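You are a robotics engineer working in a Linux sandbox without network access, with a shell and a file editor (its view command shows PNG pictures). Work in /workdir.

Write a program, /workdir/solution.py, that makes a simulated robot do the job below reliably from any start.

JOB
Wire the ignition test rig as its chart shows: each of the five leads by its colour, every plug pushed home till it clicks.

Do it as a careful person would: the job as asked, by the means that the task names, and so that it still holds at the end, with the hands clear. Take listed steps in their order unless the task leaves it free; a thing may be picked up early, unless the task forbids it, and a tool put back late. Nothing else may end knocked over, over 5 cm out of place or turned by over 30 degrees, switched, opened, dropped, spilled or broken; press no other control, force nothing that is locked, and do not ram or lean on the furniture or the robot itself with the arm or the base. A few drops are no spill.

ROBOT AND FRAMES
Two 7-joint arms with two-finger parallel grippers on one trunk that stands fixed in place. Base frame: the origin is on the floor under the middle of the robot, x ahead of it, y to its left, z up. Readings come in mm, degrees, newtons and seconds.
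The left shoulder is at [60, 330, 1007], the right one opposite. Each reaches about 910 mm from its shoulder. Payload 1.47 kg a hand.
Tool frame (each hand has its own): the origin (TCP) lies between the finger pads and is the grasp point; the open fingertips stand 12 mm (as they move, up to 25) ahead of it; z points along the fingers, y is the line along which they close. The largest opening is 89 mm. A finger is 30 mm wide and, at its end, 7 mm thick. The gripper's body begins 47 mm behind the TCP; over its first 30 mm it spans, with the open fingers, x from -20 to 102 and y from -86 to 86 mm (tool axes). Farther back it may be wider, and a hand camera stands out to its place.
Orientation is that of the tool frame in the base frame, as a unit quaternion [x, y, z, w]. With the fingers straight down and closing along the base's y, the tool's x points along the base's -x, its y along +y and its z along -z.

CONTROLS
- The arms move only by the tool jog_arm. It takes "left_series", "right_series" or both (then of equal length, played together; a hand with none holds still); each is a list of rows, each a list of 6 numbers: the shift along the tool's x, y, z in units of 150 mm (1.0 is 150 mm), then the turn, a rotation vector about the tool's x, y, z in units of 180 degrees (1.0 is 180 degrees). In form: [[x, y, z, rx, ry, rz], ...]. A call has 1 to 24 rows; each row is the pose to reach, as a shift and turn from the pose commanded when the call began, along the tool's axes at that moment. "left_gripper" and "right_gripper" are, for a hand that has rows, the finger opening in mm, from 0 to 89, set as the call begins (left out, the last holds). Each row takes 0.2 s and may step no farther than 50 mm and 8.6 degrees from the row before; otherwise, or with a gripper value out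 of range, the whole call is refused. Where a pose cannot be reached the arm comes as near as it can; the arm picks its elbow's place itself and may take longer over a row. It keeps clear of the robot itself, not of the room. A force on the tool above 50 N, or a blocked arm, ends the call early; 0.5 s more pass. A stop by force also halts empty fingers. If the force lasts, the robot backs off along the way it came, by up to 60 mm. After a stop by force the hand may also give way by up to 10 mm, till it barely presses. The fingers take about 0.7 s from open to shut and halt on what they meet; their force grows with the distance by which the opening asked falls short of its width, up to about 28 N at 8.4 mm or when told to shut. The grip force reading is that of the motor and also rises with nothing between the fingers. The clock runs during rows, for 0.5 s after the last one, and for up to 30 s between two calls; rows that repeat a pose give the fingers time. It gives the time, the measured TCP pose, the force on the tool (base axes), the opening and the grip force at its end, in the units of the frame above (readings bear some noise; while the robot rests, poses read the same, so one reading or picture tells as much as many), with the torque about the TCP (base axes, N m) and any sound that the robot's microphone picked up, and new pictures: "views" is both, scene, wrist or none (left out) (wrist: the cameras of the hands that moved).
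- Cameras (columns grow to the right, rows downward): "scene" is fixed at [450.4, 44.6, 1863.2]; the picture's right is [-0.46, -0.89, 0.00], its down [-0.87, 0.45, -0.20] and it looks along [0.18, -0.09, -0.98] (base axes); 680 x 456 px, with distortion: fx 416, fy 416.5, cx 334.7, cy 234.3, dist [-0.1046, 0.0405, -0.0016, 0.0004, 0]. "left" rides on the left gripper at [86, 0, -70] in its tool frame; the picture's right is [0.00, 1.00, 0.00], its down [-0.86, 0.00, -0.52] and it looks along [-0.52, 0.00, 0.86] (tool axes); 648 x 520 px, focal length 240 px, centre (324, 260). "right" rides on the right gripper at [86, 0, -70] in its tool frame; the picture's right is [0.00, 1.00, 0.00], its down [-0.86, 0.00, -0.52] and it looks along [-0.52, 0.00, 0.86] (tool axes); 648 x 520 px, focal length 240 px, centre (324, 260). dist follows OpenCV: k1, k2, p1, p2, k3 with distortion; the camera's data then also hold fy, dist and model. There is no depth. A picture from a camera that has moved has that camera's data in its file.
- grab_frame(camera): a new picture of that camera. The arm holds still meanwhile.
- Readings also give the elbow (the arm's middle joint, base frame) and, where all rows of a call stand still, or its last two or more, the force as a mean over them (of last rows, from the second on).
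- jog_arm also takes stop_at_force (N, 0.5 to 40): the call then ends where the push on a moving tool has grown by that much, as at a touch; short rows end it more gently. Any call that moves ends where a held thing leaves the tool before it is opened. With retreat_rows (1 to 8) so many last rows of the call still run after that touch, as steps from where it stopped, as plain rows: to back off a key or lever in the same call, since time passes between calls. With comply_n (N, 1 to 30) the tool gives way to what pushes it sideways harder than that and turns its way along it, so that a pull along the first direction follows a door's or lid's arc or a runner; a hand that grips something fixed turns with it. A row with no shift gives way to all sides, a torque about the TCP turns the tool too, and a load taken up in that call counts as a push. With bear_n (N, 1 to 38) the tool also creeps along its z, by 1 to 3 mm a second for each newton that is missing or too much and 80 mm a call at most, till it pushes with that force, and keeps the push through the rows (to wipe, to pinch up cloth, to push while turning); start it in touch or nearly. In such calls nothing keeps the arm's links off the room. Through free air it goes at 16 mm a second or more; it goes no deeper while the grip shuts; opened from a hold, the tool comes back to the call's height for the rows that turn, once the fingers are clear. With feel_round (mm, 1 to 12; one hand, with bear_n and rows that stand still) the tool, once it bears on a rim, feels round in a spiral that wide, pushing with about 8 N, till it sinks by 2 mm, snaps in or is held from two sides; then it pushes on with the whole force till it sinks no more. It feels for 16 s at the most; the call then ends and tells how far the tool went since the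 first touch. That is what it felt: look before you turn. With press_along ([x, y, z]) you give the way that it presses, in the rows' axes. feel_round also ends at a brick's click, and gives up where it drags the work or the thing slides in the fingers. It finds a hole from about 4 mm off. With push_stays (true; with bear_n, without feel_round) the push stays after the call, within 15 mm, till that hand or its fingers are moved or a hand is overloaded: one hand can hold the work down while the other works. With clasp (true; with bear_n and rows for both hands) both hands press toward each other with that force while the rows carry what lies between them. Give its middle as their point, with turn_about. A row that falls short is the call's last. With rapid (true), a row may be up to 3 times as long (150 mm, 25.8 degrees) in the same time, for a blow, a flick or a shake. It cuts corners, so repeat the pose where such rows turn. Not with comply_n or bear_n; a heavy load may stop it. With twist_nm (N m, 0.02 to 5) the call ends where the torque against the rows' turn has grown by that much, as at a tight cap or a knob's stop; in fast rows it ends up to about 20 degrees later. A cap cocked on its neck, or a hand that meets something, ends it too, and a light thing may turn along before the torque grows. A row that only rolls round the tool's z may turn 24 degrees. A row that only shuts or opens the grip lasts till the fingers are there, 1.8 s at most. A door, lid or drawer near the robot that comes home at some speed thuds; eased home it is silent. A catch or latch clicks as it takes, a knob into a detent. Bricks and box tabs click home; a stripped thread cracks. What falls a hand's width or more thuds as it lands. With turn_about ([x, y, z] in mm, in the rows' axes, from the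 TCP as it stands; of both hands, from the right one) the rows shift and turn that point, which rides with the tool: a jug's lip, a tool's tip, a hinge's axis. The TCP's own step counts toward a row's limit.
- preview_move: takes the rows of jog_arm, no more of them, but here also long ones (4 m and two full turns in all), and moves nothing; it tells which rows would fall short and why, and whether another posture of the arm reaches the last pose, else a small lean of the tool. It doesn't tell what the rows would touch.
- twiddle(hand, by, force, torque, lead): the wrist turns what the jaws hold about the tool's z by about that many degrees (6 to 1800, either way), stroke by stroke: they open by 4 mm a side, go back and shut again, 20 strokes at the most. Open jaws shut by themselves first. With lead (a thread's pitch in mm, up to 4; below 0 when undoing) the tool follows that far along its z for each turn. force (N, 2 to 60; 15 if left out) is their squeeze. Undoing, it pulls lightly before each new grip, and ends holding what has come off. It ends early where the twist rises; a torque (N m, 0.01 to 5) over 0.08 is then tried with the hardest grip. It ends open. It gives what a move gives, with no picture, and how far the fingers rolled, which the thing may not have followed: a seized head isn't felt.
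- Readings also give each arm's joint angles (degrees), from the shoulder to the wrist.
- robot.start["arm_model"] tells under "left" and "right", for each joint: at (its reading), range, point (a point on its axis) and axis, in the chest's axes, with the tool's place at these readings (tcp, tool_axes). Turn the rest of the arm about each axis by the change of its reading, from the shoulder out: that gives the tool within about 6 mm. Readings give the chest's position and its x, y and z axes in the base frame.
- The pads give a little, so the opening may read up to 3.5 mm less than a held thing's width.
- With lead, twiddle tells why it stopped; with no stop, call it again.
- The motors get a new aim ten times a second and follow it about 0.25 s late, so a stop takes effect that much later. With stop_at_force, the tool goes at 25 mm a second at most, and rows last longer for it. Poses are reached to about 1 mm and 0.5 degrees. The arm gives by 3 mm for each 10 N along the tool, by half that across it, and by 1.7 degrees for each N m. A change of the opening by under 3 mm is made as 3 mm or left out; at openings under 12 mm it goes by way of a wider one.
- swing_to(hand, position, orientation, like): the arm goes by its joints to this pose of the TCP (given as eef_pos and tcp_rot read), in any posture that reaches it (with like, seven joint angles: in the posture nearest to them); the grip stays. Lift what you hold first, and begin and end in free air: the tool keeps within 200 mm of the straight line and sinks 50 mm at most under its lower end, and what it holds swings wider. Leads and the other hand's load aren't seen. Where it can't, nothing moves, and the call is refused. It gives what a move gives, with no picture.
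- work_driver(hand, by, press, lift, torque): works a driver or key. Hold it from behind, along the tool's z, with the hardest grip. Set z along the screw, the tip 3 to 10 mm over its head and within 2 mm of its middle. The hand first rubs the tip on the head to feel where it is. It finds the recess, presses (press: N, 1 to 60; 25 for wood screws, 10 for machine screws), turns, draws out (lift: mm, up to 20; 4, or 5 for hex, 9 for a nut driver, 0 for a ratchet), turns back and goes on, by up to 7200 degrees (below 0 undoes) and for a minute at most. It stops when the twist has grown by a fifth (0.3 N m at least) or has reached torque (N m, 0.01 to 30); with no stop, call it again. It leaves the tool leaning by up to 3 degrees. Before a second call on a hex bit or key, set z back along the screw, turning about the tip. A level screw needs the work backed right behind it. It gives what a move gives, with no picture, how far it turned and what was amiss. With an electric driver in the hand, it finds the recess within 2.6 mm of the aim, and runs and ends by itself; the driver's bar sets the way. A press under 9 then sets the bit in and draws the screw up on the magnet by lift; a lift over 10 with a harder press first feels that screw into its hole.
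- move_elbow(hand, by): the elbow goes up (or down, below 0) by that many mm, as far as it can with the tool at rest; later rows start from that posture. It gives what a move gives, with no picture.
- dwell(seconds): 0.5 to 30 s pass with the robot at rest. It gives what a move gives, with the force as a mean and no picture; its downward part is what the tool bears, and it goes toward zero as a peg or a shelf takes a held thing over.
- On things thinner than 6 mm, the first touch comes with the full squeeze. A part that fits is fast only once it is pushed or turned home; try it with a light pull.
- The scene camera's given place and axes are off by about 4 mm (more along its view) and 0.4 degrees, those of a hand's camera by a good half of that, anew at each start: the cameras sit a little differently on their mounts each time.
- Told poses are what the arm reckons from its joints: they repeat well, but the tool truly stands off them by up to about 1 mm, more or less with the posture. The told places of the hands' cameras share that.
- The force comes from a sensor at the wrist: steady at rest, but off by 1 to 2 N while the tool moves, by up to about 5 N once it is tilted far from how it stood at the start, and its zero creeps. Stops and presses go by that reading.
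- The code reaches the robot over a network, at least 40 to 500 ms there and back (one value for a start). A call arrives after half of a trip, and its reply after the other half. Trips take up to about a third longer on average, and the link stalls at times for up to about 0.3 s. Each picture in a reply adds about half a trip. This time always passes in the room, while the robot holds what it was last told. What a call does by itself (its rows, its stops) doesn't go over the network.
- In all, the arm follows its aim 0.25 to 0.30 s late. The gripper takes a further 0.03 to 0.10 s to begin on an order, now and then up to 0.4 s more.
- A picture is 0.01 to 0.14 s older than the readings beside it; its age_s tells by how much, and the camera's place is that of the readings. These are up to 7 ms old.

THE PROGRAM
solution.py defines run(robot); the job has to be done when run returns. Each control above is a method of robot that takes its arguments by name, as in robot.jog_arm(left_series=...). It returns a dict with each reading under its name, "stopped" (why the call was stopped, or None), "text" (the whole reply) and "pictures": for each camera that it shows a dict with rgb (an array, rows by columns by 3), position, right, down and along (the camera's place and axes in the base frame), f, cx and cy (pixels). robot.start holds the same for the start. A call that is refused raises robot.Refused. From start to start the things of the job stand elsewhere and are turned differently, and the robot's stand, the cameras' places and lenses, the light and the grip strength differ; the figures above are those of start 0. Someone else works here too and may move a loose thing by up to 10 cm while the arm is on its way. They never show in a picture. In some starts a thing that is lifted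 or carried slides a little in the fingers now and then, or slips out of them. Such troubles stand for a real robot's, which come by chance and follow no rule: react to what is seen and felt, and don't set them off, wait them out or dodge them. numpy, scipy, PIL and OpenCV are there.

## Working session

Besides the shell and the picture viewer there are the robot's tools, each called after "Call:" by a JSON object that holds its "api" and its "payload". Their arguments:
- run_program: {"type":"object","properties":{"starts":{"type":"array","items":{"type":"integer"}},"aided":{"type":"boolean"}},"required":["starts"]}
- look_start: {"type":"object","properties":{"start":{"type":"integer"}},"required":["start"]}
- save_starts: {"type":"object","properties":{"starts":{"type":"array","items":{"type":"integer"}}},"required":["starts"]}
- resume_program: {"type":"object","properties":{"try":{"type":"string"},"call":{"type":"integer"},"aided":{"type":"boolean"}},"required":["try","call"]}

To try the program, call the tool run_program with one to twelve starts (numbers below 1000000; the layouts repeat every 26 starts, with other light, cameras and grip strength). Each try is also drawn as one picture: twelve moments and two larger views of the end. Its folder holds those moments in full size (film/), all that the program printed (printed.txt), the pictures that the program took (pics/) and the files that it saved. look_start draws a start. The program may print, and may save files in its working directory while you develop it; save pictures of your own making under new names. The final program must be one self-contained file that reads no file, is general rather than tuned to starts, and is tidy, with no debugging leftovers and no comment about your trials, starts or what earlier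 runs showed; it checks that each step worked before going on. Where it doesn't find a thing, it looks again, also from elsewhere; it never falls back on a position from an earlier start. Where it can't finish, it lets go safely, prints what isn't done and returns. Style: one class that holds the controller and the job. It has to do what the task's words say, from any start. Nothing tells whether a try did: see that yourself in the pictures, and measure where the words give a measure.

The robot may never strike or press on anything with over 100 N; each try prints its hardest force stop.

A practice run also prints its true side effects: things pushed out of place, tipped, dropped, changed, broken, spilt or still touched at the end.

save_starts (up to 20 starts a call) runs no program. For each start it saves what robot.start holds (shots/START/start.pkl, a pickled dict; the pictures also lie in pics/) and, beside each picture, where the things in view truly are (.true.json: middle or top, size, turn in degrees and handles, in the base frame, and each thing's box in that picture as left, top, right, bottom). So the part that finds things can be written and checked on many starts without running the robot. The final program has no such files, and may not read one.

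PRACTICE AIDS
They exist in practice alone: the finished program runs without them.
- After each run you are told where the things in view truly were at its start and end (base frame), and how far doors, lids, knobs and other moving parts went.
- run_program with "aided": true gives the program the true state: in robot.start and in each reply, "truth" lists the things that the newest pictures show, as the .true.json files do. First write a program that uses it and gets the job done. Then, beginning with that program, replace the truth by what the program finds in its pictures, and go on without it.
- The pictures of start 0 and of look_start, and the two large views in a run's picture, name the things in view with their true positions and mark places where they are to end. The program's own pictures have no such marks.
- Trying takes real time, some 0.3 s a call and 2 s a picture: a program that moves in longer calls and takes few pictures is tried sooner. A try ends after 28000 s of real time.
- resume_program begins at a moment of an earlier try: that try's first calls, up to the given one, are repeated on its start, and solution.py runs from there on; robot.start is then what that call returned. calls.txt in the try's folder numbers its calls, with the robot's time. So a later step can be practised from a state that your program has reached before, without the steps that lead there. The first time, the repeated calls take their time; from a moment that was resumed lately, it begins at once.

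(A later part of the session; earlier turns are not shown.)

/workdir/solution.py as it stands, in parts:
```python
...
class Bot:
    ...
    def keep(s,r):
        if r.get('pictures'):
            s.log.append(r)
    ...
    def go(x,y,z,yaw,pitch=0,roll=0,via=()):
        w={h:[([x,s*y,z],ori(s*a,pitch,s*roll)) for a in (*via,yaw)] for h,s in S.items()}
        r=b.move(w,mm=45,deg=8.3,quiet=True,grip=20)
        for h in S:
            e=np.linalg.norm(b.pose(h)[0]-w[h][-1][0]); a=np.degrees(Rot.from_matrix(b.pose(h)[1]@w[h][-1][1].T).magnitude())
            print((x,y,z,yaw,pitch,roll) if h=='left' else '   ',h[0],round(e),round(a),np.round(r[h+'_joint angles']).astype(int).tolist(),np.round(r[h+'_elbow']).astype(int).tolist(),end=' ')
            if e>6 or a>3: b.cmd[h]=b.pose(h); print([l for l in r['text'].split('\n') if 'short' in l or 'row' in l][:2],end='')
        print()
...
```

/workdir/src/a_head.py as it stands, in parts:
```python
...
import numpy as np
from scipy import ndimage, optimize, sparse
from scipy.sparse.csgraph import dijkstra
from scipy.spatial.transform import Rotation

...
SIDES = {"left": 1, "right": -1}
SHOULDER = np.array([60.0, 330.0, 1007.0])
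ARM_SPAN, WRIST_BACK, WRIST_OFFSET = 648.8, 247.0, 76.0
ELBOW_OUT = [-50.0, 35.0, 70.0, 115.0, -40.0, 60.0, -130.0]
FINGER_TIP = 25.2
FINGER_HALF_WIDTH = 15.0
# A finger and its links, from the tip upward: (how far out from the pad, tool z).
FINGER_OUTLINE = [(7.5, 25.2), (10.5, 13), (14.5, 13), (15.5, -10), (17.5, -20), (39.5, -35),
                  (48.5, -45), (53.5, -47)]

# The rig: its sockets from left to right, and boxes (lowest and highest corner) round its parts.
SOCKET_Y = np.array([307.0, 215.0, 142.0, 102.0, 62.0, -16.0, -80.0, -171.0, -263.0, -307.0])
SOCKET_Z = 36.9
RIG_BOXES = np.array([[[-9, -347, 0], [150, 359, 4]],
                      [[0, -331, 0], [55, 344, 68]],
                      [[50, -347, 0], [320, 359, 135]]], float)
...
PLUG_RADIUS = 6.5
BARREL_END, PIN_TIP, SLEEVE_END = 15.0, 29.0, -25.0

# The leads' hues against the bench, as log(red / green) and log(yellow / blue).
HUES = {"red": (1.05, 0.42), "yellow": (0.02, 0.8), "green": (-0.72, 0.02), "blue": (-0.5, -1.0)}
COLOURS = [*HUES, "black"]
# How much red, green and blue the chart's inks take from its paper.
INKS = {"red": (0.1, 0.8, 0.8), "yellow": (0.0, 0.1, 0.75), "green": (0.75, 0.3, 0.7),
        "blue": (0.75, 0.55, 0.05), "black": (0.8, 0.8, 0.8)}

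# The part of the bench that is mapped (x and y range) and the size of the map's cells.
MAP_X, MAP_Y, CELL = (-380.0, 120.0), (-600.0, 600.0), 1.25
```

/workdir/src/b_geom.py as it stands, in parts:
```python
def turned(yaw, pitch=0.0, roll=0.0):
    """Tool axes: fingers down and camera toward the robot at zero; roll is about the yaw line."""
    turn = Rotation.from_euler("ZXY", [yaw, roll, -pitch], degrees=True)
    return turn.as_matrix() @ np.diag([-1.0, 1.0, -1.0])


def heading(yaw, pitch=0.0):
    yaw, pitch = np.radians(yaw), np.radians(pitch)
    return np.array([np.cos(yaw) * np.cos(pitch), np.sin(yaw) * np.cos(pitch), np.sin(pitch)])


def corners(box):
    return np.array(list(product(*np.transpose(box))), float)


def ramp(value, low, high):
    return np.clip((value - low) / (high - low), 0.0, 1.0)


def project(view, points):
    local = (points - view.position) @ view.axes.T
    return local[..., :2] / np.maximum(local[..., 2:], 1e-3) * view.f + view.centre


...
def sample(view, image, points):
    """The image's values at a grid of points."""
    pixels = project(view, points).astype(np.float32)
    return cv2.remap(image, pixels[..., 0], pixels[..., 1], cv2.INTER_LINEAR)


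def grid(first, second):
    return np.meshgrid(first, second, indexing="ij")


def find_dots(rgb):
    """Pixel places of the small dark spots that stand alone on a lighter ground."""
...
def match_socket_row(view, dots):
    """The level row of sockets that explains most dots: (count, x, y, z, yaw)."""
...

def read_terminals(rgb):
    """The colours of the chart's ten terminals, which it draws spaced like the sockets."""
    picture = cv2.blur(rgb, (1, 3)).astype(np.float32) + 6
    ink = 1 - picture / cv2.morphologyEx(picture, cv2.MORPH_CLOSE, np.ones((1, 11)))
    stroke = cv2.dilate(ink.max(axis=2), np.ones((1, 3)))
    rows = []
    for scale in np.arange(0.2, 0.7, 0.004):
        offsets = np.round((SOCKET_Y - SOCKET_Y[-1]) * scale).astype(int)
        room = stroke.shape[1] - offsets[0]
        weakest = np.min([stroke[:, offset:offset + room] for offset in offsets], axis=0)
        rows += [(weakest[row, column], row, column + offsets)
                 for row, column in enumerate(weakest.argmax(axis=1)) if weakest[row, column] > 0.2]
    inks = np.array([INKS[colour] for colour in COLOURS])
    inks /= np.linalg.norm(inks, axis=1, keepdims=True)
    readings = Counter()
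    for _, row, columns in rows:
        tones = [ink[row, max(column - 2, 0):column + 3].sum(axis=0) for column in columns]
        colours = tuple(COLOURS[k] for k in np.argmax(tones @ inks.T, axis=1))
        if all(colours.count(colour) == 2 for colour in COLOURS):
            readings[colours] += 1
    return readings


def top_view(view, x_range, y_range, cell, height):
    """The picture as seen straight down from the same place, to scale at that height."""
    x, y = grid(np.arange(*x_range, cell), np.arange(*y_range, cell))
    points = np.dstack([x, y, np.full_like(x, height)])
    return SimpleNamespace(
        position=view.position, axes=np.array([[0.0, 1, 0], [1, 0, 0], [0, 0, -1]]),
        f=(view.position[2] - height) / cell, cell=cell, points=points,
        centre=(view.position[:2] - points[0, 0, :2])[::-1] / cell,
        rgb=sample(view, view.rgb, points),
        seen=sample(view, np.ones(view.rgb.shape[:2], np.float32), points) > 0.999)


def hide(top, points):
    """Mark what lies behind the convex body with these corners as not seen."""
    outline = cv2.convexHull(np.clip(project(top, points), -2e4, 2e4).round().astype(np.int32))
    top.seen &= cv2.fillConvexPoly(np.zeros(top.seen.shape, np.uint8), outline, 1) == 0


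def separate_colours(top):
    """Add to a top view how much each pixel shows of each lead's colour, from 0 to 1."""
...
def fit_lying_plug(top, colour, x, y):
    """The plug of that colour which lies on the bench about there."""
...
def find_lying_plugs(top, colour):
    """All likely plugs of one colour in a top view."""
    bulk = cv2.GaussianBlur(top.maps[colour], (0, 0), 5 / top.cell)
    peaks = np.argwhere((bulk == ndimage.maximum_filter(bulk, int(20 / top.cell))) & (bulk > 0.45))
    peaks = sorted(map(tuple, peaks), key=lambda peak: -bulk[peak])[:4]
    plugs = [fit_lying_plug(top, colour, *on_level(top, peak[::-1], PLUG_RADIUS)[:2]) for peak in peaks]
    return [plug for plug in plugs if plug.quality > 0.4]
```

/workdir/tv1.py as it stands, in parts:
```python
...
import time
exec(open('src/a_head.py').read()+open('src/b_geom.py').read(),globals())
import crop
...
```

```bash
cd /workdir && cut -c1-210 runs/009_start22/printed.txt | head -12
```

```text
left 6.0 [450.4, 250.2, 1020.5] [-77.9, 56.1, 118.6, 119.8, -46.8, 93.8, -127.5] [153.0, 544.0, 1191.0] None
right 10.7 [449.9, -250.4, 1020.5] [-78.3, 55.9, 118.8, 120.1, -46.6, 93.4, -127.9] [151.0, -543.8, 1192.0] None
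(600, 420, 930, 0, 0, 0) l 1 0 [-70, 62, 93, 97, -62, 89, -152] [199, 554, 1145]     r 1 0 [-70, 62, 93, 97, -62, 89, -152] [198, -554, 1147] 
(700, 420, 930, 0, 0, 0) l 1 0 [-47, 66, 83, 66, -66, 94, -161] [283, 490, 1121]     r 2 0 [-46, 65, 83, 66, -65, 94, -161] [283, -489, 1123] 
(600, 500, 900, 0, 0, 0) l 1 0 [-74, 66, 90, 95, -66, 88, -160] [182, 573, 1128]     r 1 0 [-75, 65, 89, 95, -65, 88, -160] [181, -572, 1131] 
(600, 420, 930, -30, 0, 0) l 3 1 [-63, 91, 115, 96, -88, 115, -176] [237, 569, 1025]     r 2 1 [-61, 94, 119, 96, -91, 119, -175] [244, -564, 1013] 
(600, 420, 930, -60, 0, 0) l 5 32 [-63, 91, 115, 96, -88, 115, -175] [236, 570, 1026] ['left hand out of reach, approached as far as the arm can: row 1 (row 1: joint 7 at its end (1 is at the shoulder); short b
(550, 200, 900, 0, 0, 0) l 1 0 [-47, 91, 111, 108, -84, 110, -118] [296, 511, 1020]     r 1 0 [-45, 96, 114, 108, -88, 115, -118] [302, -503, 1000] 
(550, 200, 900, -45, 0, 0) l 1 0 [-46, 92, 112, 108, -85, 112, -163] [298, 509, 1014]     r 1 0 [-45, 96, 115, 108, -88, 115, -163] [302, -503, 998] 
(550, 200, 900, -75, 0, 0) l 1 18 [-43, 100, 118, 108, -92, 120, -175] [306, 496, 979] ['left hand out of reach, approached as far as the arm can: row 3 (row 3: joint 7 at its end (1 is at the shoulder); short 
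(550, 200, 900, 90, 0, 0) l 1 0 [-44, 97, 116, 108, -89, 116, -28] [303, 501, 993]     r 1 0 [-45, 95, 114, 108, -88, 115, -28] [301, -505, 1002] 
(550, 200, 900, 180, 0, 0) l 0 0 [-45, 96, 115, 108, -89, 116, 62] [303, 502, 996]     r 1 0 [-46, 94, 113, 108, -87, 114, 62] [299, -507, 1006] 
```

View /workdir/runs/009_start22/film.png

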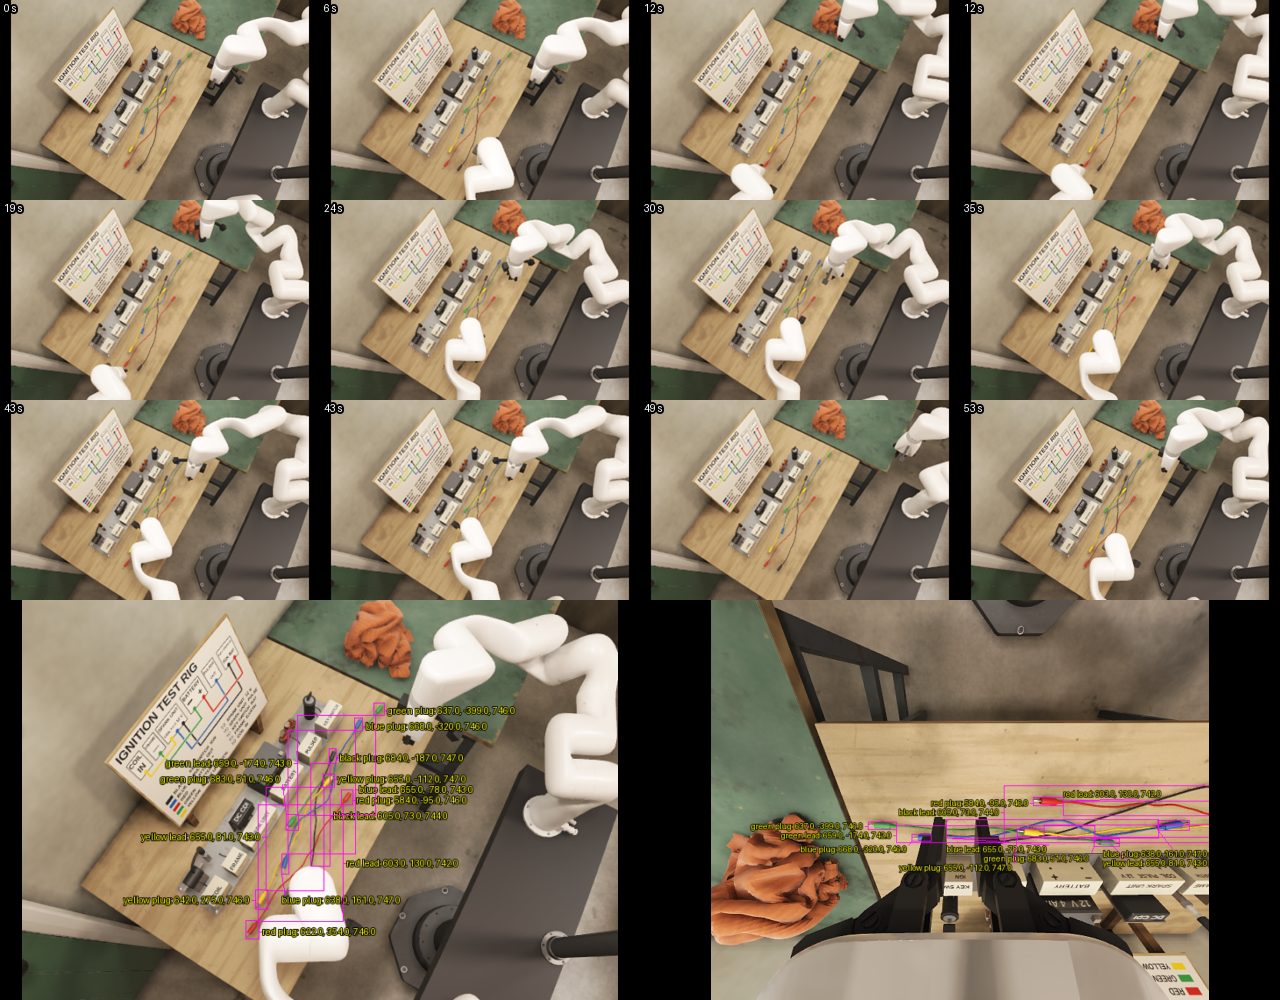

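```bash
cd /workdir && python3 - <<'EOF'
import re
s=open('src/a_head.py').read()
s=s.replace("from scipy import ndimage, optimize, sparse\nfrom scipy.sparse.csgraph import dijkstra\n","from scipy import ndimage, optimize\n")
s=s.replace("ELBOW_OUT = [-50.0, 35.0, 70.0, 115.0, -40.0, 60.0, -130.0]","ELBOW_OUT = [-60.0, 55.0, 100.0, 115.0, -55.0, 90.0, -130.0]")
s=s.replace("FINGER_HALF_WIDTH = 15.0\n","FINGER_HALF_WIDTH, FINGER_THICKNESS = 15.0, 7.5\n")
s=s.replace("""                  (48.5, -45), (53.5, -47)]
""","""                  (48.5, -45), (53.5, -47)]
HAND_BODY = np.array([[-20, -50, -50], [102, 50, -50]], float)
""")
s=s.replace("""BARREL_END, PIN_TIP, SLEEVE_END = 15.0, 29.0, -25.0
""","""BARREL_END, PIN_TIP, SLEEVE_END = 15.0, 29.0, -25.0
GRIP_POINT = -6.0

# Ways to stand over a lying plug: (lean about its axis, finger opening, cost).
STANCES = [(0, 24, 0.0), (0, 19, 0.7), (5, 19, 1.5), (-5, 19, 1.5), (10, 19, 3.0), (-10, 19, 3.0),
           (14, 18, 7.0), (-14, 18, 7.0)]
CARRY_X, CARRY_Z = -115.0, 76.0
""")
s=s.replace("""# The part of the bench that is mapped (x and y range) and the size of the map's cells.
MAP_X, MAP_Y, CELL = (-380.0, 120.0), (-600.0, 600.0), 1.25
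""","""# The part of the room that is searched for the bench (lowest and highest x and y).
SEARCH_AREA = np.array([[-380.0, -600.0], [120.0, 600.0]])
""")
open('src/a_head.py','w').write(s)
s=open('src/b_geom.py').read()
s=s.replace('''def top_view(view, x_range, y_range, cell, height):
    """The picture as seen straight down from the same place, to scale at that height."""
    x, y = grid(np.arange(*x_range, cell), np.arange(*y_range, cell))
''','''def top_view(view, area, cell, height=3.0):
    """The picture as seen straight down from the same place, to scale at that height."""
    x, y = grid(np.arange(*area[:, 0], cell), np.arange(*area[:, 1], cell))
''')
s=s.replace('''def ramp(value''','''def wrap(angle):
    return (angle + 180.0) % 360.0 - 180.0


def distance(first, second):
    """How far two places lie apart, seen from above."""
    return float(np.hypot(first[0] - second[0], first[1] - second[1]))


def mirrored(pose):
    """That pose for the left hand and its mirror image for the right one."""
    return {hand: [np.multiply(pose, (1, side, 1, side, 1, side))] for hand, side in SIDES.items()}


def holding(held, middle, yaw, roll=0.0, pitch=0.0):
    """The pose that puts a plug's middle, which lies at `held` in the tool, at that place."""
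    return np.array([*(middle - turned(yaw, pitch, roll) @ held), yaw, pitch, roll])


def advanced(pose, by):
    """The pose moved along its fingers."""
    return pose + np.pad(turned(*pose[3:])[:, 2] * by, (0, 3))


def placed(points, pose):
    """Where points of the tool are at that pose."""
    return pose[:3] + points @ turned(*pose[3:]).T


def in_steps(pose, path, step):
    """The poses along a path, no farther apart than the robot takes them."""
    poses = []
    for goal in map(np.array, path):
        change = goal - pose
        turn = np.abs(change[3:]) @ (1.0, 1.5, 1.5)
        count = max(int(np.ceil(max(np.linalg.norm(change[:3]) / step, turn / 8.3) - 1e-6)), 1)
        poses += [pose + change * k / count for k in range(1, count + 1)]
        pose = goal
    return poses


def as_row(start, pose):
    back = turned(*start[3:]).T
    turn = Rotation.from_matrix(back @ turned(*pose[3:])).as_rotvec() / np.pi
    return [*(back @ (pose[:3] - start[:3]) / 150.0).tolist(), *turn.tolist()]


def finger_points(opening, side):
    """Points on one finger's outer edges, in the tool's frame."""
    out, z = np.vstack([np.linspace(a, b, 4) for a, b in zip(FINGER_OUTLINE, FINGER_OUTLINE[1:])]).T
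    out, z = np.append(0.0, out), np.append(FINGER_TIP, z)
    return np.vstack([np.column_stack([np.full_like(z, x), side * (opening / 2 + out), z])
                      for x in (-FINGER_HALF_WIDTH, 0.0, FINGER_HALF_WIDTH)])


def hand_points(opening):
    return np.vstack([finger_points(opening, 1), finger_points(opening, -1), corners(HAND_BODY)])


def seated_box(socket):
    """The box round a plug that sits in that socket."""
    y, reach = SOCKET_Y[socket], PLUG_RADIUS + 0.5
    return np.array([[SLEEVE_END - BARREL_END - 5, y - reach, SOCKET_Z - reach],
                     [0, y + reach, SOCKET_Z + reach]])


def room(points, boxes):
    """The least distance from any of the points to any of the boxes."""
    outside = np.maximum(boxes[:, None, 0] - points, points - boxes[:, None, 1])
    return float(np.linalg.norm(np.maximum(outside, 0), axis=-1).min())


def dragged(plug, length, path):
    """How a plug comes to lie when the other end of its lead is led along that path."""
    middle, yaw = plug.middle.copy(), plug.yaw
    for pose in in_steps(path[0], path, 20.0):
        reach = np.sqrt(max(length ** 2 - pose[2] ** 2, 0.0))
        away = middle[:2] - pose[:2]
        if np.hypot(*away) > reach:
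            middle[:2] = pose[:2] + away * reach / np.hypot(*away)
            if distance(middle, plug.middle) > 25:
                yaw = np.degrees(np.arctan2(away[1], away[0]))
    return SimpleNamespace(middle=middle, yaw=yaw)


def ramp(value''')
s=s.replace('''def read_terminals(rgb):''','''def remounted(view, mount):
    """The view with its camera shifted and turned a little, in its own axes."""
    axes = Rotation.from_rotvec(np.radians(mount[3:])).as_matrix() @ view.axes
    return SimpleNamespace(**{**vars(view), "position": view.position + mount[:3] @ view.axes, "axes": axes})


def read_terminals(rgb):''')
s+='''

def clutter(top, colour, middle, yaw, along, across):
    """How much of a patch beside a plug's axis is covered by leads of other colours, in square mm."""
    along, across = grid(np.arange(*along, 1.0), np.arange(*across, 1.0))
    points = middle + along[..., None] * heading(yaw) + across[..., None] * heading(yaw + 90)
    others = [sample(top, part, points) for name, part in top.maps.items() if name != colour]
    return float(ramp(np.max(others, axis=0), 0.2, 0.7).sum())


def clutter_beside(plug):
    """How much lead lies where the fingers come down on either side of a plug."""
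    along = (GRIP_POINT - FINGER_HALF_WIDTH - 1, GRIP_POINT + FINGER_HALF_WIDTH + 2)
    return [clutter(plug.top, None, plug.middle, plug.yaw, along, across) for across in ((9.5, 20), (-19.5, -9))]


def bench_area(tops):
    """The lowest and highest x and y of the bare wood in these top views."""
    points = []
    for top in tops:
        wood = ndimage.binary_opening(ndimage.binary_closing(top.plain, np.ones((7, 7))), np.ones((15, 15)))
        labels, count = ndimage.label(wood)
        if count:
            points.append(top.points[labels == 1 + np.bincount(labels[wood] - 1).argmax(), :2])
    return np.percentile(np.vstack(points), [0.1, 99.9], axis=0) if points else SEARCH_AREA
'''
open('src/b_geom.py','w').write(s)
EOF
cat > src/c_job.py <<'EOF'


class RigWirer:
    """Finds the rig, reads its chart and plugs in the leads, one plug at a time."""

    def __init__(self, robot):
        self.robot = robot
        self.readings = dict(robot.start)
        self.heard = []
        self.rig_yaw = 0.0
        self.origin = {hand: np.zeros(3) for hand in SIDES}
        self.mount = {hand: np.zeros(6) for hand in SIDES}
        self.wrist_yaw = {hand: 0.0 for hand in SIDES}
        self.bench = None
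        self.chart = ()
        self.seated = set()
        self.lengths = {}
        self.tops = []
        self.setbacks = []

    # Moving and looking.

    def rig_axes(self):
        return Rotation.from_euler("z", self.rig_yaw, degrees=True).as_matrix()

    def pose(self, hand):
        place = (self.readings[f"{hand}_eef_pos"] - self.origin[hand]) @ self.rig_axes()
        axes = self.rig_axes().T @ Rotation.from_quat(self.readings[f"{hand}_tcp_rot"]).as_matrix()
        yaw, roll, dip = Rotation.from_matrix(axes @ turned(0).T).as_euler("ZXY", degrees=True)
        return np.array([*place, self.wrist_yaw[hand] + wrap(yaw - self.wrist_yaw[hand]), -dip, roll])

    def note(self, reply):
        self.readings.update(reply)
        self.heard += [sound for line in reply["text"].splitlines() if "heard" in line
                       for sound in ("snap", "pop") if sound in line]

    def move(self, paths, grip=None, step=45.0, **options):
        """Lead hands along their paths, and tell whether they got to the end."""
        while True:
            paths = {hand: in_steps(self.pose(hand), path, step) for hand, path in paths.items()}
            count = min(max(map(len, paths.values())), 21)
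            goals, call = {}, dict(options)
            for hand, poses in paths.items():
                rows = (poses[:count] + [poses[:count][-1]] * 24)[:count + 2]
                call[f"{hand}_series"] = [as_row(self.pose(hand), pose) for pose in rows]
                if grip is not None:
                    call[f"{hand}_gripper"] = float(grip)
                goals[hand] = rows[-1]
            reply = self.robot.jog_arm(**call)
            self.note(reply)
            self.wrist_yaw.update({hand: goal[3] for hand, goal in goals.items()})
            if reply["stopped"] or any(np.abs(self.pose(hand) - goal).max() > 5 for hand, goal in goals.items()):
                return False
            paths = {hand: poses[count:] for hand, poses in paths.items() if poses[count:]}
            if not paths:
                return True

    def shift(self, hand, by, **options):
        return self.move({hand: [self.pose(hand) + np.pad(by, (0, 3))]}, **options)

    def set_grip(self, hand, opening):
        self.move({hand: [self.pose(hand)]}, grip=opening)

    def view(self, hand):
        picture = self.robot.grab_frame(camera=hand)["pictures"][hand]
        view = SimpleNamespace(
            hand=hand, rgb=np.ascontiguousarray(picture["rgb"], np.uint8), f=picture["f"],
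            centre=np.array([picture["cx"], picture["cy"]]) - 0.5,
            position=(picture["position"] - self.origin[hand]) @ self.rig_axes(),
            axes=np.array([picture[name] for name in ("right", "down", "along")]) @ self.rig_axes())
        return remounted(view, self.mount[hand])

    def look_from(self, pose, grip=None):
        """Both hands' views, from that pose and its mirror image."""
        self.move(mirrored(pose), grip=grip)
        return [self.view(hand) for hand in SIDES]

    def from_shoulder(self, hand, place):
        return self.origin[hand] + self.rig_axes() @ place - SHOULDER * (1, SIDES[hand], 1)

    def reaches(self, hand, pose):
        axis = self.rig_axes() @ turned(*pose[3:])[:, 2]
        wrist = self.from_shoulder(hand, pose[:3]) - WRIST_BACK * axis
        along = wrist @ axis
        return np.hypot(along, np.linalg.norm(wrist - along * axis) - WRIST_OFFSET) < ARM_SPAN - 12

    def wrist_turn(self, hand, place, yaw):
        """That yaw, counted the way round that this wrist can turn."""
        x, y, _ = self.from_shoulder(hand, place)
        least = np.degrees(np.arctan2(y, x)) - self.rig_yaw - 28 * SIDES[hand]
        return least + (yaw - least) % (360 * SIDES[hand])

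    def parked(self, hand):
        place = (np.array([400.0, 420.0 * SIDES[hand], 1000.0]) - self.origin[hand]) @ self.rig_axes()
        return np.array([*place, 10.0 * SIDES[hand], 0.0, 0.0])

    def spread_elbows(self):
        """Bring both arms into the posture that leaves the wrists the most room to turn."""
        for hand, side in SIDES.items():
            for y in (260.0, 360.0):
                try:
                    self.note(self.robot.swing_to(hand=hand, position=[440.0, side * y, 1030.0],
                                                  orientation=[0.0, 1.0, 0.0, 0.0], like=ELBOW_OUT))
                except self.robot.Refused:
                    continue
                self.wrist_yaw[hand] = 0.0
                break

    # Finding the rig and reading its chart.

    def find_rig(self):
        for pose in ((480, 170, 930, 0, 25, 0), (440, 250, 970, 0, 30, 0), (500, 130, 900, 0, 20, 0),
                     (400, 170, 930, 0, 30, 0)):
            count, *row = max(match_socket_row(view, find_dots(view.rgb)) for view in self.look_from(pose, 89))
            if count > 6:
                self.origin = {hand: np.array(row[:3]) - (0, 0, SOCKET_Z) for hand in SIDES}
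                self.rig_yaw = row[3]
                return True
        return False

    def calibrate(self):
        """Fit the rig's place and the cameras' seats to close views of the sockets."""
        views = []
        for pose in ((-150, 170, 190, 0, 20, 0), (-75, 215, 100, 8, 22, 0), (-120, 150, 115, 40, 0, 0),
                     (-100, 230, 105, 85, 0, 0), (-130, 190, 130, 5, 0, 0)):
            views += self.look_from(pose)
        dots = [np.vstack([find_dots(view.rgb), (-99, -99)]) for view in views]
        spread = np.array([20, 20, 20, 2] + 2 * [0.6, 0.6, 0.6, 1.5, 1.5, 2, 0.25, 0.25, 0.25])

        def of_hand(fit, hand):
            return fit[4:13] if hand == "left" else fit[13:]

        def expected(fit, view):
            own = of_hand(fit, view.hand)
            sockets = fit[:3] + own[:3] + (0, 0, SOCKET_Z) + SOCKET_Y[:, None] * heading(fit[3] + 90)
            return project(remounted(view, own[3:]), sockets)

        def misfit(fit, pairs):
            errors = [(expected(fit, view)[sockets] - pixels).ravel() / 0.3 for view, sockets, pixels in pairs]
            return np.concatenate([*errors, fit / spread])

        fit = np.zeros(len(spread))
        for tolerance in (9, 5, 2.5, 1.5):
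            pairs = []
            for view, found in zip(views, dots):
                apart = np.linalg.norm(expected(fit, view)[:, None] - found, axis=2)
                sockets = np.flatnonzero(apart.min(axis=1) < tolerance)
                pairs.append((view, sockets, found[apart[sockets].argmin(axis=1)]))
            fit = optimize.least_squares(misfit, fit, loss="soft_l1", args=(pairs,)).x
        self.fit = (fit, [len(p[1]) for p in pairs], np.sqrt(np.mean(misfit(fit, pairs)[:-22] ** 2)) * 0.3)
        if any(sum(len(sockets) for view, sockets, _ in pairs if view.hand == hand) < 10 for hand in SIDES):
            return False
        for hand in SIDES:
            self.origin[hand] = self.origin[hand] + self.rig_axes() @ (fit[:3] + of_hand(fit, hand)[:3])
            self.mount[hand] = of_hand(fit, hand)[3:]
        self.rig_yaw += fit[3]
        return True

    def read_chart(self):
        votes = Counter()
        for pose in ((-80, 130, 360, 0, 55, 0), (-120, 160, 340, 0, 60, 0), (-60, 130, 330, 0, 62, 0)):
            for view in self.look_from(pose):
                votes += read_terminals(view.rgb)
            for colours, count in votes.most_common(1):
                if count >= 6 and count > 0.7 * sum(votes.values()):
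                    self.chart = colours
                    return True
        return False

    # Finding the loose plugs.

    def obstacles(self, *sockets):
        return np.array([*RIG_BOXES, *map(seated_box, self.seated.union(sockets))])

    def map_bench(self, hand, area, cell):
        """What that hand's camera shows of an area of the bench."""
        top = top_view(self.view(hand), area, cell)
        for box in self.obstacles():
            hide(top, corners(box))
        for side in SIDES.values():
            finger = finger_points(self.readings[f"{hand}_opening"], side)
            hide(top, placed(finger[finger[:, 2] > -21], self.pose(hand)))
        separate_colours(top)
        return top

    def free_sockets(self, colour):
        return [socket for socket, name in enumerate(self.chart) if name == colour and socket not in self.seated]

    def survey(self, pose):
        """The loose plugs that the two cameras see from that pose."""
        self.move(mirrored(pose), grip=24)
        if self.bench is None:
            self.bench = bench_area([self.map_bench(hand, SEARCH_AREA, 2.0) for hand in SIDES])
            self.bench[1, 0] = SEARCH_AREA[1, 0]
        self.tops = [self.map_bench(hand, np.clip(self.bench, (-999, low), (999, high)), 1.25)
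                     for hand, low, high in (("left", -90, 999), ("right", -999, 90))]
        plugs = []
        for colour in COLOURS:
            found = []
            for plug in sorted((plug for top in self.tops for plug in find_lying_plugs(top, colour)),
                               key=lambda plug: -plug.quality):
                if all(distance(plug.middle, other.middle) > 14 for other in found):
                    found.append(plug)
            found = found[:len(self.free_sockets(colour))]
            for plug in found:
                plug.partner = next((other for other in found if other is not plug), None)
            if len(found) == 2 and found[1].quality > 0.55:
                self.lengths[colour] = max(self.lengths.get(colour, 0), distance(found[0].middle, found[1].middle))
            plugs += found
        return plugs

    # Choosing the next step.

    def grasp(self, hand, plug, boxes):
        """The best way for that hand to take a lying plug, or None."""
        yaw = self.wrist_turn(hand, plug.middle, plug.yaw)
        for lean, opening, cost in STANCES:
            lowest = (opening / 2 + FINGER_THICKNESS) * abs(np.sin(np.radians(lean)))
            held = np.array([GRIP_POINT, 0.0, FINGER_TIP - (PLUG_RADIUS - lowest) / np.cos(np.radians(lean))])
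            pose = holding(held, plug.middle, yaw, lean)
            if self.reaches(hand, pose) and room(placed(hand_points(opening), pose), boxes) > 2:
                return SimpleNamespace(hand=hand, pose=pose, held=held, opening=opening,
                                       cost=cost + abs(yaw) / 120)
        return None

    def hardship(self, plug, boxes):
        """What it costs to take a plug with the better hand."""
        grasps = [self.grasp(hand, plug, boxes) for hand in SIDES]
        return min([grasp.cost for grasp in grasps if grasp] + [25.0])

    def roll_for(self, hand, socket):
        """The least roll about the plug with which that hand reaches a socket, or None."""
        middle = np.array([-BARREL_END, SOCKET_Y[socket], SOCKET_Z])
        rolls = (-SIDES[hand] * angle for angle in (0, 10, 20, 30))
        held = np.array([GRIP_POINT, 0.0, FINGER_TIP - PLUG_RADIUS])
        return next((roll for roll in rolls if self.reaches(hand, holding(held, middle, 0, roll))), None)

    def clear_spot(self, hand, colour, near):
        """A place on the bench near that one, free of other leads, where both hands get at a plug."""
        def cost(middle):
            top = self.tops[0 if middle[1] > 0 else 1]
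            covered = clutter(top, colour, middle, 0, (-40, 35), (-26, 27))
            return distance(middle, near) + 1.5 * min(covered, 100) + 0.3 * covered

        spots = [np.array([x, y, PLUG_RADIUS]) for x in np.arange(self.bench[0, 0] + 70, -85, 15.0)
                 for y in np.arange(self.bench[0, 1] + 90, self.bench[1, 1] - 90, 15.0)]
        spots = [spot for spot in spots if self.reaches(hand, np.array([*spot[:2], 30, 0, 0, 0]))]
        return min(sorted(spots, key=lambda spot: distance(spot, near))[:250], key=cost)

    def tow_path(self, grasp, plug):
        """A way for the hand that draws the lead's other plug out from the rig."""
        far, height = plug.partner.middle, 160.0
        reach = np.sqrt(max(self.lengths.get(plug.colour, 450.0) - 20, 250) ** 2 - height ** 2)
        sine = min(215 / reach, 0.9)
        way = np.array([-sine, np.sign(plug.middle[1] - far[1]) * np.sqrt(1 - sine ** 2)])
        yaw = grasp.pose[3] + wrap(np.degrees(np.arctan2(way[1], way[0])) - grasp.pose[3])
        return [np.array([*(far[:2] + way * span), height, yaw, 0, 0])
                for span in (reach - 15, reach + max(far[0] - CARRY_X, 30) / sine)]

    def plans(self, plugs):
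        """Every way to bring a loose plug to its socket, or nearer to it, with its cost."""
        boxes = self.obstacles()
        hardships = [self.hardship(plug, boxes) for plug in plugs]
        for plug in plugs:
            sockets = self.free_sockets(plug.colour)
            if plug.partner:
                socket = sockets[0 if plug.middle[1] > plug.partner.middle[1] else 1]
            else:
                socket = min(sockets, key=lambda socket: abs(SOCKET_Y[socket] - plug.middle[1]))
            after = self.obstacles(socket)
            cost = sum(self.hardship(other, after) - before for other, before in zip(plugs, hardships)
                       if other.colour != plug.colour and other.middle[0] > -130)
            cost += -0.03 * max(other.middle[0] for other in (plug, plug.partner) if other)
            cost += 4.0 * (len(sockets) == 2) + 6.0 * (len(sockets) == 2 and not plug.partner)
            cost += 3.0 * sum(ramp(part, 10, 50) for part in clutter_beside(plug)) + 20 * max(0.62 - plug.quality, 0)
            cost += 4.0 * sum(distance(plug.middle, place) < 25 for place in self.setbacks)
            for hand in SIDES:
                grasp = self.grasp(hand, plug, boxes)
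                if grasp is None:
                    continue
                roll = self.roll_for(hand, socket)
                own = cost + grasp.cost + (5.0 if roll is None else abs(roll) / 30)
                for tow in [[]] + ([self.tow_path(grasp, plug)] if plug.partner else []):
                    later = 0.0
                    if plug.partner:
                        front = np.array([CARRY_X, SOCKET_Y[socket], CARRY_Z, 0, 0, 0])
                        length = self.lengths.get(plug.colour, 450.0)
                        left = dragged(plug.partner, length, [grasp.pose, *tow, front, front + (80, 0, 0, 0, 0, 0)])
                        left.middle[0] += 8
                        later = self.hardship(left, after)
                    if all(self.reaches(hand, pose) for pose in tow):
                        yield SimpleNamespace(plug=plug, hand=hand, socket=socket, roll=roll, tow=tow,
                                              cost=own + later + 4.0 * bool(tow))

    # Handling a plug.

    def hover(self, hand, plug):
        """Look at a plug from just above it; gives it as it lies now, with the way to take it."""
        for _ in range(3):
            grasp = self.grasp(hand, plug, self.obstacles())
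            if grasp is None:
                break
            other = next(name for name in SIDES if name != hand)
            above = advanced(grasp.pose, -78)
            if not self.move({hand: [advanced(above, -40), above], other: [self.parked(other)]}, grasp.opening):
                break
            area = np.clip(plug.middle[:2] + np.array([[-75.0], [75.0]]), *self.bench)
            seen = fit_lying_plug(self.map_bench(hand, area, 0.8), plug.colour, *plug.middle[:2])
            if seen.quality < 0.45:
                break
            if distance(seen.middle, plug.middle) < 8 and abs(wrap(seen.yaw - plug.yaw)) < 20:
                return seen, self.grasp(hand, seen, self.obstacles())
            plug = seen
        return plug, None

    def comb(self, grasp):
        """Sweep leads that lie across a plug off its front end with the open fingers."""
        level = advanced(grasp.pose, -5.5)
        along = np.pad(heading(level[3]), (0, 3))
        behind, ahead = level - 42 * along, level + 32 * along
        if min(room(placed(hand_points(grasp.opening), pose), self.obstacles()) for pose in (behind, ahead)) > 1:
            self.move({grasp.hand: [advanced(behind, -30)]})
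            self.move({grasp.hand: [behind, ahead, level]}, step=5, stop_at_force=4)
            self.move({grasp.hand: [advanced(self.pose(grasp.hand), -70)]})

    def pick_up(self, hand, plug):
        """Take a lying plug; gives where its middle is in the tool, or None."""
        plug, grasp = self.hover(hand, plug)
        if grasp and min(clutter_beside(plug)) > 12:
            self.comb(grasp)
            plug, grasp = self.hover(hand, plug)
        if grasp is None:
            return None
        crowded = max(clutter_beside(plug)) > 12 and grasp.pose[5] == 0
        self.move({hand: [advanced(grasp.pose, -20)]}, grasp.opening)
        depths = (-7, -6, -5, -4) if crowded else np.arange(-4, 3.1, 1.0)
        touched = not self.move({hand: [advanced(grasp.pose, depth) for depth in depths]}, step=4, stop_at_force=2.5)
        gap = self.pose(hand)[2] - grasp.pose[2]
        if gap < 5.5:
            self.move({hand: [advanced(self.pose(hand), -0.4 * touched)]})
            held = grasp.held - (0, 0, 0.4 if touched and gap < 2 else gap + 0.4 * touched) * np.array([0, 0, -1.0])
            self.set_grip(hand, 0)
            if abs(self.readings[f"{hand}_opening"] - 2 * PLUG_RADIUS) < 1.2:
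                return held
        self.let_go(hand, grasp.opening)
        return None

    def let_go(self, hand, opening=22):
        self.set_grip(hand, opening)
        pose = self.pose(hand)
        self.move({hand: [advanced(pose, min(pose[2] - 125, 0))]})

    def has_plug(self, hand):
        return self.readings[f"{hand}_opening"] > PLUG_RADIUS

    def carry(self, hand, path):
        """Lead a held plug along a path, no farther than its lead lets it go."""
        return self.move({hand: path}, step=25, stop_at_force=6) and self.has_plug(hand)

    def put_down(self, hand, held, colour, near):
        spot = self.clear_spot(hand, colour, near)
        pose = holding(held, spot, 0)
        if not self.carry(hand, [advanced(pose, PLUG_RADIUS - CARRY_Z), advanced(pose, -8)]):
            pose = self.pose(hand)
            pose[2] = held[2] + PLUG_RADIUS
        if self.has_plug(hand):
            self.move({hand: [advanced(pose, depth) for depth in range(-6, 4)]}, step=5, stop_at_force=3)
        self.let_go(hand)

    def push_home(self, hand, held, socket, roll):
        """Push the held plug into a socket, and tell whether it clicked."""
        def at(depth):
            return holding(held, np.array([depth - PIN_TIP, SOCKET_Y[socket], SOCKET_Z]), 0, roll)

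        def depth():
            return placed(held, self.pose(hand))[0] + PIN_TIP

        self.heard.clear()
        for attempt in range(2):
            if not self.has_plug(hand):
                break
            self.move({hand: [at(-8)]}, step=8)
            self.move({hand: [at(-6)]})
            self.view(hand)
            self.move({hand: [at(12)]}, step=1.5, stop_at_force=8)
            if "snap" not in self.heard and (attempt or depth() < 4):
                self.move({hand: [self.pose(hand)]}, bear_n=10, feel_round=5, press_along=[-1, 0, 0])
            if self.has_plug(hand):
                self.shift(hand, (max(22 - depth(), 8), 0, 0), step=1.5, stop_at_force=22)
            if "snap" in self.heard:
                return True
            self.heard.clear()
            self.shift(hand, (-depth() - 8, 0, 0), step=4)
        return False

    def carry_out(self, plan):
        hand, socket, colour = plan.hand, plan.socket, plan.plug.colour
        held = self.pick_up(hand, plan.plug)
        if held is None:
            self.setbacks.append(plan.plug.middle)
            return
        front = np.array([CARRY_X, SOCKET_Y[socket], CARRY_Z])
        lifted = advanced(self.pose(hand), PLUG_RADIUS - CARRY_Z)
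        lifted[:3] -= 12 * heading(lifted[3])
        path = [advanced(self.pose(hand), -15), lifted, *plan.tow]
        if plan.roll is not None:
            ready = np.array([-PIN_TIP - 20, SOCKET_Y[socket], SOCKET_Z + 6])
            path += [holding(held, front, 0, plan.roll), holding(held, ready, 0, plan.roll)]
        if self.carry(hand, path) and plan.roll is not None:
            if self.push_home(hand, held, socket, plan.roll):
                self.let_go(hand)
                self.seated.add(socket)
                return
            self.carry(hand, [holding(held, front, 0, plan.roll)])
        if self.has_plug(hand):
            self.put_down(hand, held, colour, front - (25, 0, 0))
        else:
            self.let_go(hand)

    # The job.

    def wire(self):
        stations = ((-150, 190, 240, 5, 0, 0), (-190, 260, 200, 5, 0, 0), (-110, 130, 200, 5, 0, 0))
        idle = 0
        for _ in range(30):
            if len(self.seated) == len(self.chart) or idle == len(stations):
                break
            plan = min(self.plans(self.survey(stations[idle])), key=lambda plan: plan.cost, default=None)
            idle = 0 if plan else idle + 1
            if plan:
                self.carry_out(plan)

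    def do_job(self):
        self.spread_elbows()
        if not (self.find_rig() and self.calibrate()):
            print("Not done: the rig's sockets were not found, so no lead is plugged in.")
        elif not self.read_chart():
            print("Not done: the chart could not be read, so no lead is plugged in.")
        else:
            self.wire()
            for socket, colour in enumerate(self.chart):
                if socket not in self.seated:
                    print(f"Not done: no {colour} plug is home in socket {socket + 1} from the left.")
        self.move({hand: [self.parked(hand)] for hand in SIDES})


def run(robot):
    RigWirer(robot).do_job()
EOF
cat > src/z_dev.py <<'EOF'


# ---- development harness ----
import functools, traceback, time, pickle
np.set_printoptions(precision=1, suppress=True, linewidth=200)
_LOG = None
_N = [0, 0]
def _log(*a):
    _LOG.write('  ' * _N[1] + ' '.join(str(x) for x in a) + '\n'); _LOG.flush()
def _f(v):
    if isinstance(v, SimpleNamespace):
        if hasattr(v, 'quality'): return f"{v.colour}({v.middle[0]:.0f},{v.middle[1]:.0f},{v.yaw:.0f} q{v.quality:.2f}{'?' if v.doubt else ''} c{np.round(clutter_beside(v)).astype(int).tolist()})"
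        return '{' + ' '.join(f'{k}={_f(x)}' for k, x in vars(v).items() if k not in ('rgb', 'top')) + '}'
    if isinstance(v, (list, tuple)): return '[' + ' '.join(map(_f, v)) + ']'
    if isinstance(v, float): return f'{v:.1f}'
    return str(v)
class _Robot:
    def __init__(s, r): s.r = r; s.start = r.start; s.Refused = r.Refused; s.w = None
    def __getattr__(s, name):
        fn = getattr(s.r, name)
        def call(**k):
            _N[0] += 1
            r = fn(**k)
            if name == 'grab_frame': _log(f'#{_N[0]} pic', k['camera']); return r
            hands = [h for h in SIDES if h + '_series' in k or k.get('hand') == h]
            opts = {a: b for a, b in k.items() if 'series' not in a and a not in ('like', 'orientation', 'position')}
            ex = [l[:170] for l in r['text'].split('\n') if not any(w in l for w in ('eef_pos', 'tcp_rot', 'joint angles', 'joints allow', 'elbow:', 'chest', 'clock', 'opening:', 'grip_force', 'wrist_force', 'torque:', 'mean force', 'as much as was asked'))]
            old = s.w.readings; s.w.readings = {**old, **r}
            txt = ' | '.join(f"{h[0]} {s.w.pose(h)} F{r[h+'_wrist_force']} o{r[h+'_opening']}" for h in hands)
            s.w.readings = old
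            _log(f'#{_N[0]} t{r["clock"]:.0f}', txt, ' '.join(f'{a[-7:]}={b}' for a, b in opts.items()), ex or '')
            return r
        return call
def _wrap(name):
    fn = getattr(RigWirer, name)
    @functools.wraps(fn)
    def g(self, *a, **k):
        _log('>', name, _f(a)); _N[1] += 1
        try: r = fn(self, *a, **k)
        finally: _N[1] -= 1
        _log('<', name, _f(r), *( [self.fit, self.origin, self.rig_yaw] if name == 'calibrate' and hasattr(self, 'fit') else []))
        if name == 'survey': _log('= seated', sorted(self.seated), 'bench', self.bench.ravel())
        return r
    setattr(RigWirer, name, g)
for _n in ('find_rig calibrate read_chart survey hover comb pick_up put_down push_home carry_out unplug check_seats inspect rake drag_out').split():
    if hasattr(RigWirer, _n): _wrap(_n)
def run(robot):
    global _LOG
    _LOG = open('log.txt', 'w'); r = _Robot(robot); w = RigWirer(r); r.w = w
    try: w.do_job()
    except Exception: _log(traceback.format_exc()); print(traceback.format_exc()[-600:])
    print('seated', len(w.seated))
EOF
cat > mk.sh <<'EOF'
#!/bin/sh
cd /workdir
if [ "$1" = final ]; then cat src/a_head.py src/b_geom.py src/c_job.py > solution.py; else cat src/a_head.py src/b_geom.py src/c_job.py src/z_dev.py > solution.py; fi
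python3 -c "import ast,sys;ast.parse(open('solution.py').read())" && python3 -m pyflakes solution.py 2>/dev/null | head; wc -l solution.py
EOF
chmod +x mk.sh; head -5 src/b_geom.py; tail -5 src/a_head.py; ./mk.sh
```

```text
def turned(yaw, pitch=0.0, roll=0.0):
    """Tool axes: fingers down and camera toward the robot at zero; roll is about the yaw line."""
    turn = Rotation.from_euler("ZXY", [yaw, roll, -pitch], degrees=True)
INKS = {"red": (0.1, 0.8, 0.8), "yellow": (0.0, 0.1, 0.75), "green": (0.75, 0.3, 0.7),
        "blue": (0.75, 0.55, 0.05), "black": (0.8, 0.8, 0.8)}

# The part of the room that is searched for the bench (lowest and highest x and y).
SEARCH_AREA = np.array([[-380.0, -600.0], [120.0, 600.0]])
886 solution.py
```

```bash
cd /workdir && python3 - <<'EOF'
s=open('src/c_job.py').read()
s=s.replace("held = grasp.held - (0, 0, 0.4 if touched and gap < 2 else gap + 0.4 * touched) * np.array([0, 0, -1.0])","held = grasp.held + (0, 0, 0.4 * touched + (0 if touched and gap < 2 else gap))")
open('src/c_job.py','w').write(s)
EOF
./mk.sh
```

```text
886 solution.py
```

Call:
{"api": "run_program", "payload": {"starts": [25,3]}}

```text
start 25: the program ran to its end; ended at 811 s after 361 calls; force stops 0; side effects: none; picture: runs/010_start25/film.png
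truly, at the start (base frame, mm): black lead middle [449.0, 50.0, 742.0]; black plug middle [444.0, 325.0, 746.0], turned 1.0 degrees; black plug middle [452.0, -224.0, 746.0], turned -179.0 degrees; blue lead middle [500.0, -111.0, 742.0]; blue plug middle [483.0, 136.0, 746.0], turned 4.0 degrees; blue plug middle [516.0, -359.0, 746.0], turned -176.0 degrees; red lead middle [542.0, 211.0, 742.0]; red plug middle [546.0, 437.0, 746.0], turned -2.0 degrees; red plug middle [535.0, -14.0, 746.0], turned 178.0 degrees; green lead middle [603.0, 15.0, 742.0]; green plug middle [586.0, 242.0, 746.0], turned 4.0 degrees; green plug middle [618.0, -212.0, 746.0], turned -176.0 degrees; yellow lead middle [617.0, 184.0, 743.0]; yellow plug middle [600.0, 377.0, 746.0], turned 5.0 degrees; yellow plug middle [634.0, -10.0, 746.0], turned -175.0 degrees
truly, at the end (base frame, mm): black lead middle [473.0, -14.0, 748.0]; black plug middle [662.0, 125.0, 777.0], turned -105.0 degrees; black plug middle [455.0, -255.0, 747.0], turned -160.0 degrees; blue lead middle [575.0, 9.0, 756.0]; blue plug middle [662.0, 165.0, 777.0], turned 101.0 degrees; blue plug middle [662.0, -108.0, 777.0], turned -104.0 degrees; red lead middle [575.0, -105.0, 755.0]; red plug middle [662.0, -17.0, 777.0], turned -89.0 degrees; red plug middle [662.0, -244.0, 777.0], turned 139.0 degrees; green lead middle [578.0, 122.0, 757.0]; green plug middle [662.0, 278.0, 777.0], turned 91.0 degrees; green plug middle [662.0, 47.0, 777.0], turned 91.0 degrees; yellow lead middle [612.0, 246.0, 757.0]; yellow plug middle [662.0, 370.0, 777.0], turned -96.0 degrees; yellow plug middle [662.0, 205.0, 777.0], turned -90.0 degrees; orange shop t-shirt middle [708.0, -567.0, 784.0], its own corners (two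 of the hem, then the upper outer ends) [[700.0, -473.0, 743.0], [726.0, -577.0, 742.0], [579.0, -486.0, 752.0], [767.0, -498.0, 741.0]], the middle of its top edge [676.0, -677.0, 745.0], 12% lying open
Not done: no black plug is home in socket 9 from the left.
seated 9

start 3: the program ran to its end; ended at 806 s after 376 calls; force stops 0; side effects: none; picture: runs/010_start3/film.png
truly, at the start (base frame, mm): black lead middle [421.0, 65.0, 742.0]; black plug middle [433.0, 339.0, 746.0], turned -3.0 degrees; black plug middle [407.0, -209.0, 746.0], turned 177.0 degrees; blue lead middle [460.0, -100.0, 742.0]; blue plug middle [444.0, 148.0, 746.0], turned -2.0 degrees; blue plug middle [486.0, -347.0, 746.0], turned -174.0 degrees; red lead middle [472.0, 230.0, 742.0]; red plug middle [438.0, 453.0, 746.0], turned 8.0 degrees; red plug middle [504.0, 7.0, 746.0], turned -172.0 degrees; green lead middle [555.0, -88.0, 742.0]; green plug middle [539.0, 139.0, 746.0], turned 3.0 degrees; green plug middle [568.0, -315.0, 746.0], turned -177.0 degrees; yellow lead middle [572.0, 183.0, 743.0]; yellow plug middle [571.0, 378.0, 746.0], turned 0.0 degrees; yellow plug middle [571.0, -11.0, 746.0], turned 180.0 degrees
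truly, at the end (base frame, mm): black lead middle [510.0, -59.0, 756.0]; black plug middle [612.0, 75.0, 777.0], turned -102.0 degrees; black plug middle [612.0, -250.0, 777.0], turned -93.0 degrees; blue lead middle [507.0, -35.0, 753.0]; blue plug middle [612.0, 115.0, 777.0], turned 95.0 degrees; blue plug middle [612.0, -158.0, 777.0], turned 106.0 degrees; red lead middle [536.0, -179.0, 766.0]; red plug middle [612.0, -67.0, 777.0], turned -130.0 degrees; red plug middle [612.0, -294.0, 777.0], turned 90.0 degrees; green lead middle [518.0, 54.0, 749.0]; green plug middle [612.0, 228.0, 777.0], turned -125.0 degrees; green plug middle [477.0, -168.0, 747.0], turned 168.0 degrees; yellow lead middle [550.0, 196.0, 759.0]; yellow plug middle [612.0, 320.0, 777.0], turned -91.0 degrees; yellow plug middle [612.0, 155.0, 777.0], turned -89.0 degrees; orange shop t-shirt middle [658.0, -616.0, 784.0], its own corners (two of the hem, then the upper outer ends) [[650.0, -523.0, 743.0], [676.0, -627.0, 742.0], [529.0, -536.0, 752.0], [717.0, -548.0, 741.0]], the middle of its top edge [626.0, -727.0, 745.0], 12% lying open
Not done: no green plug is home in socket 6 from the left.
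seated 9
```

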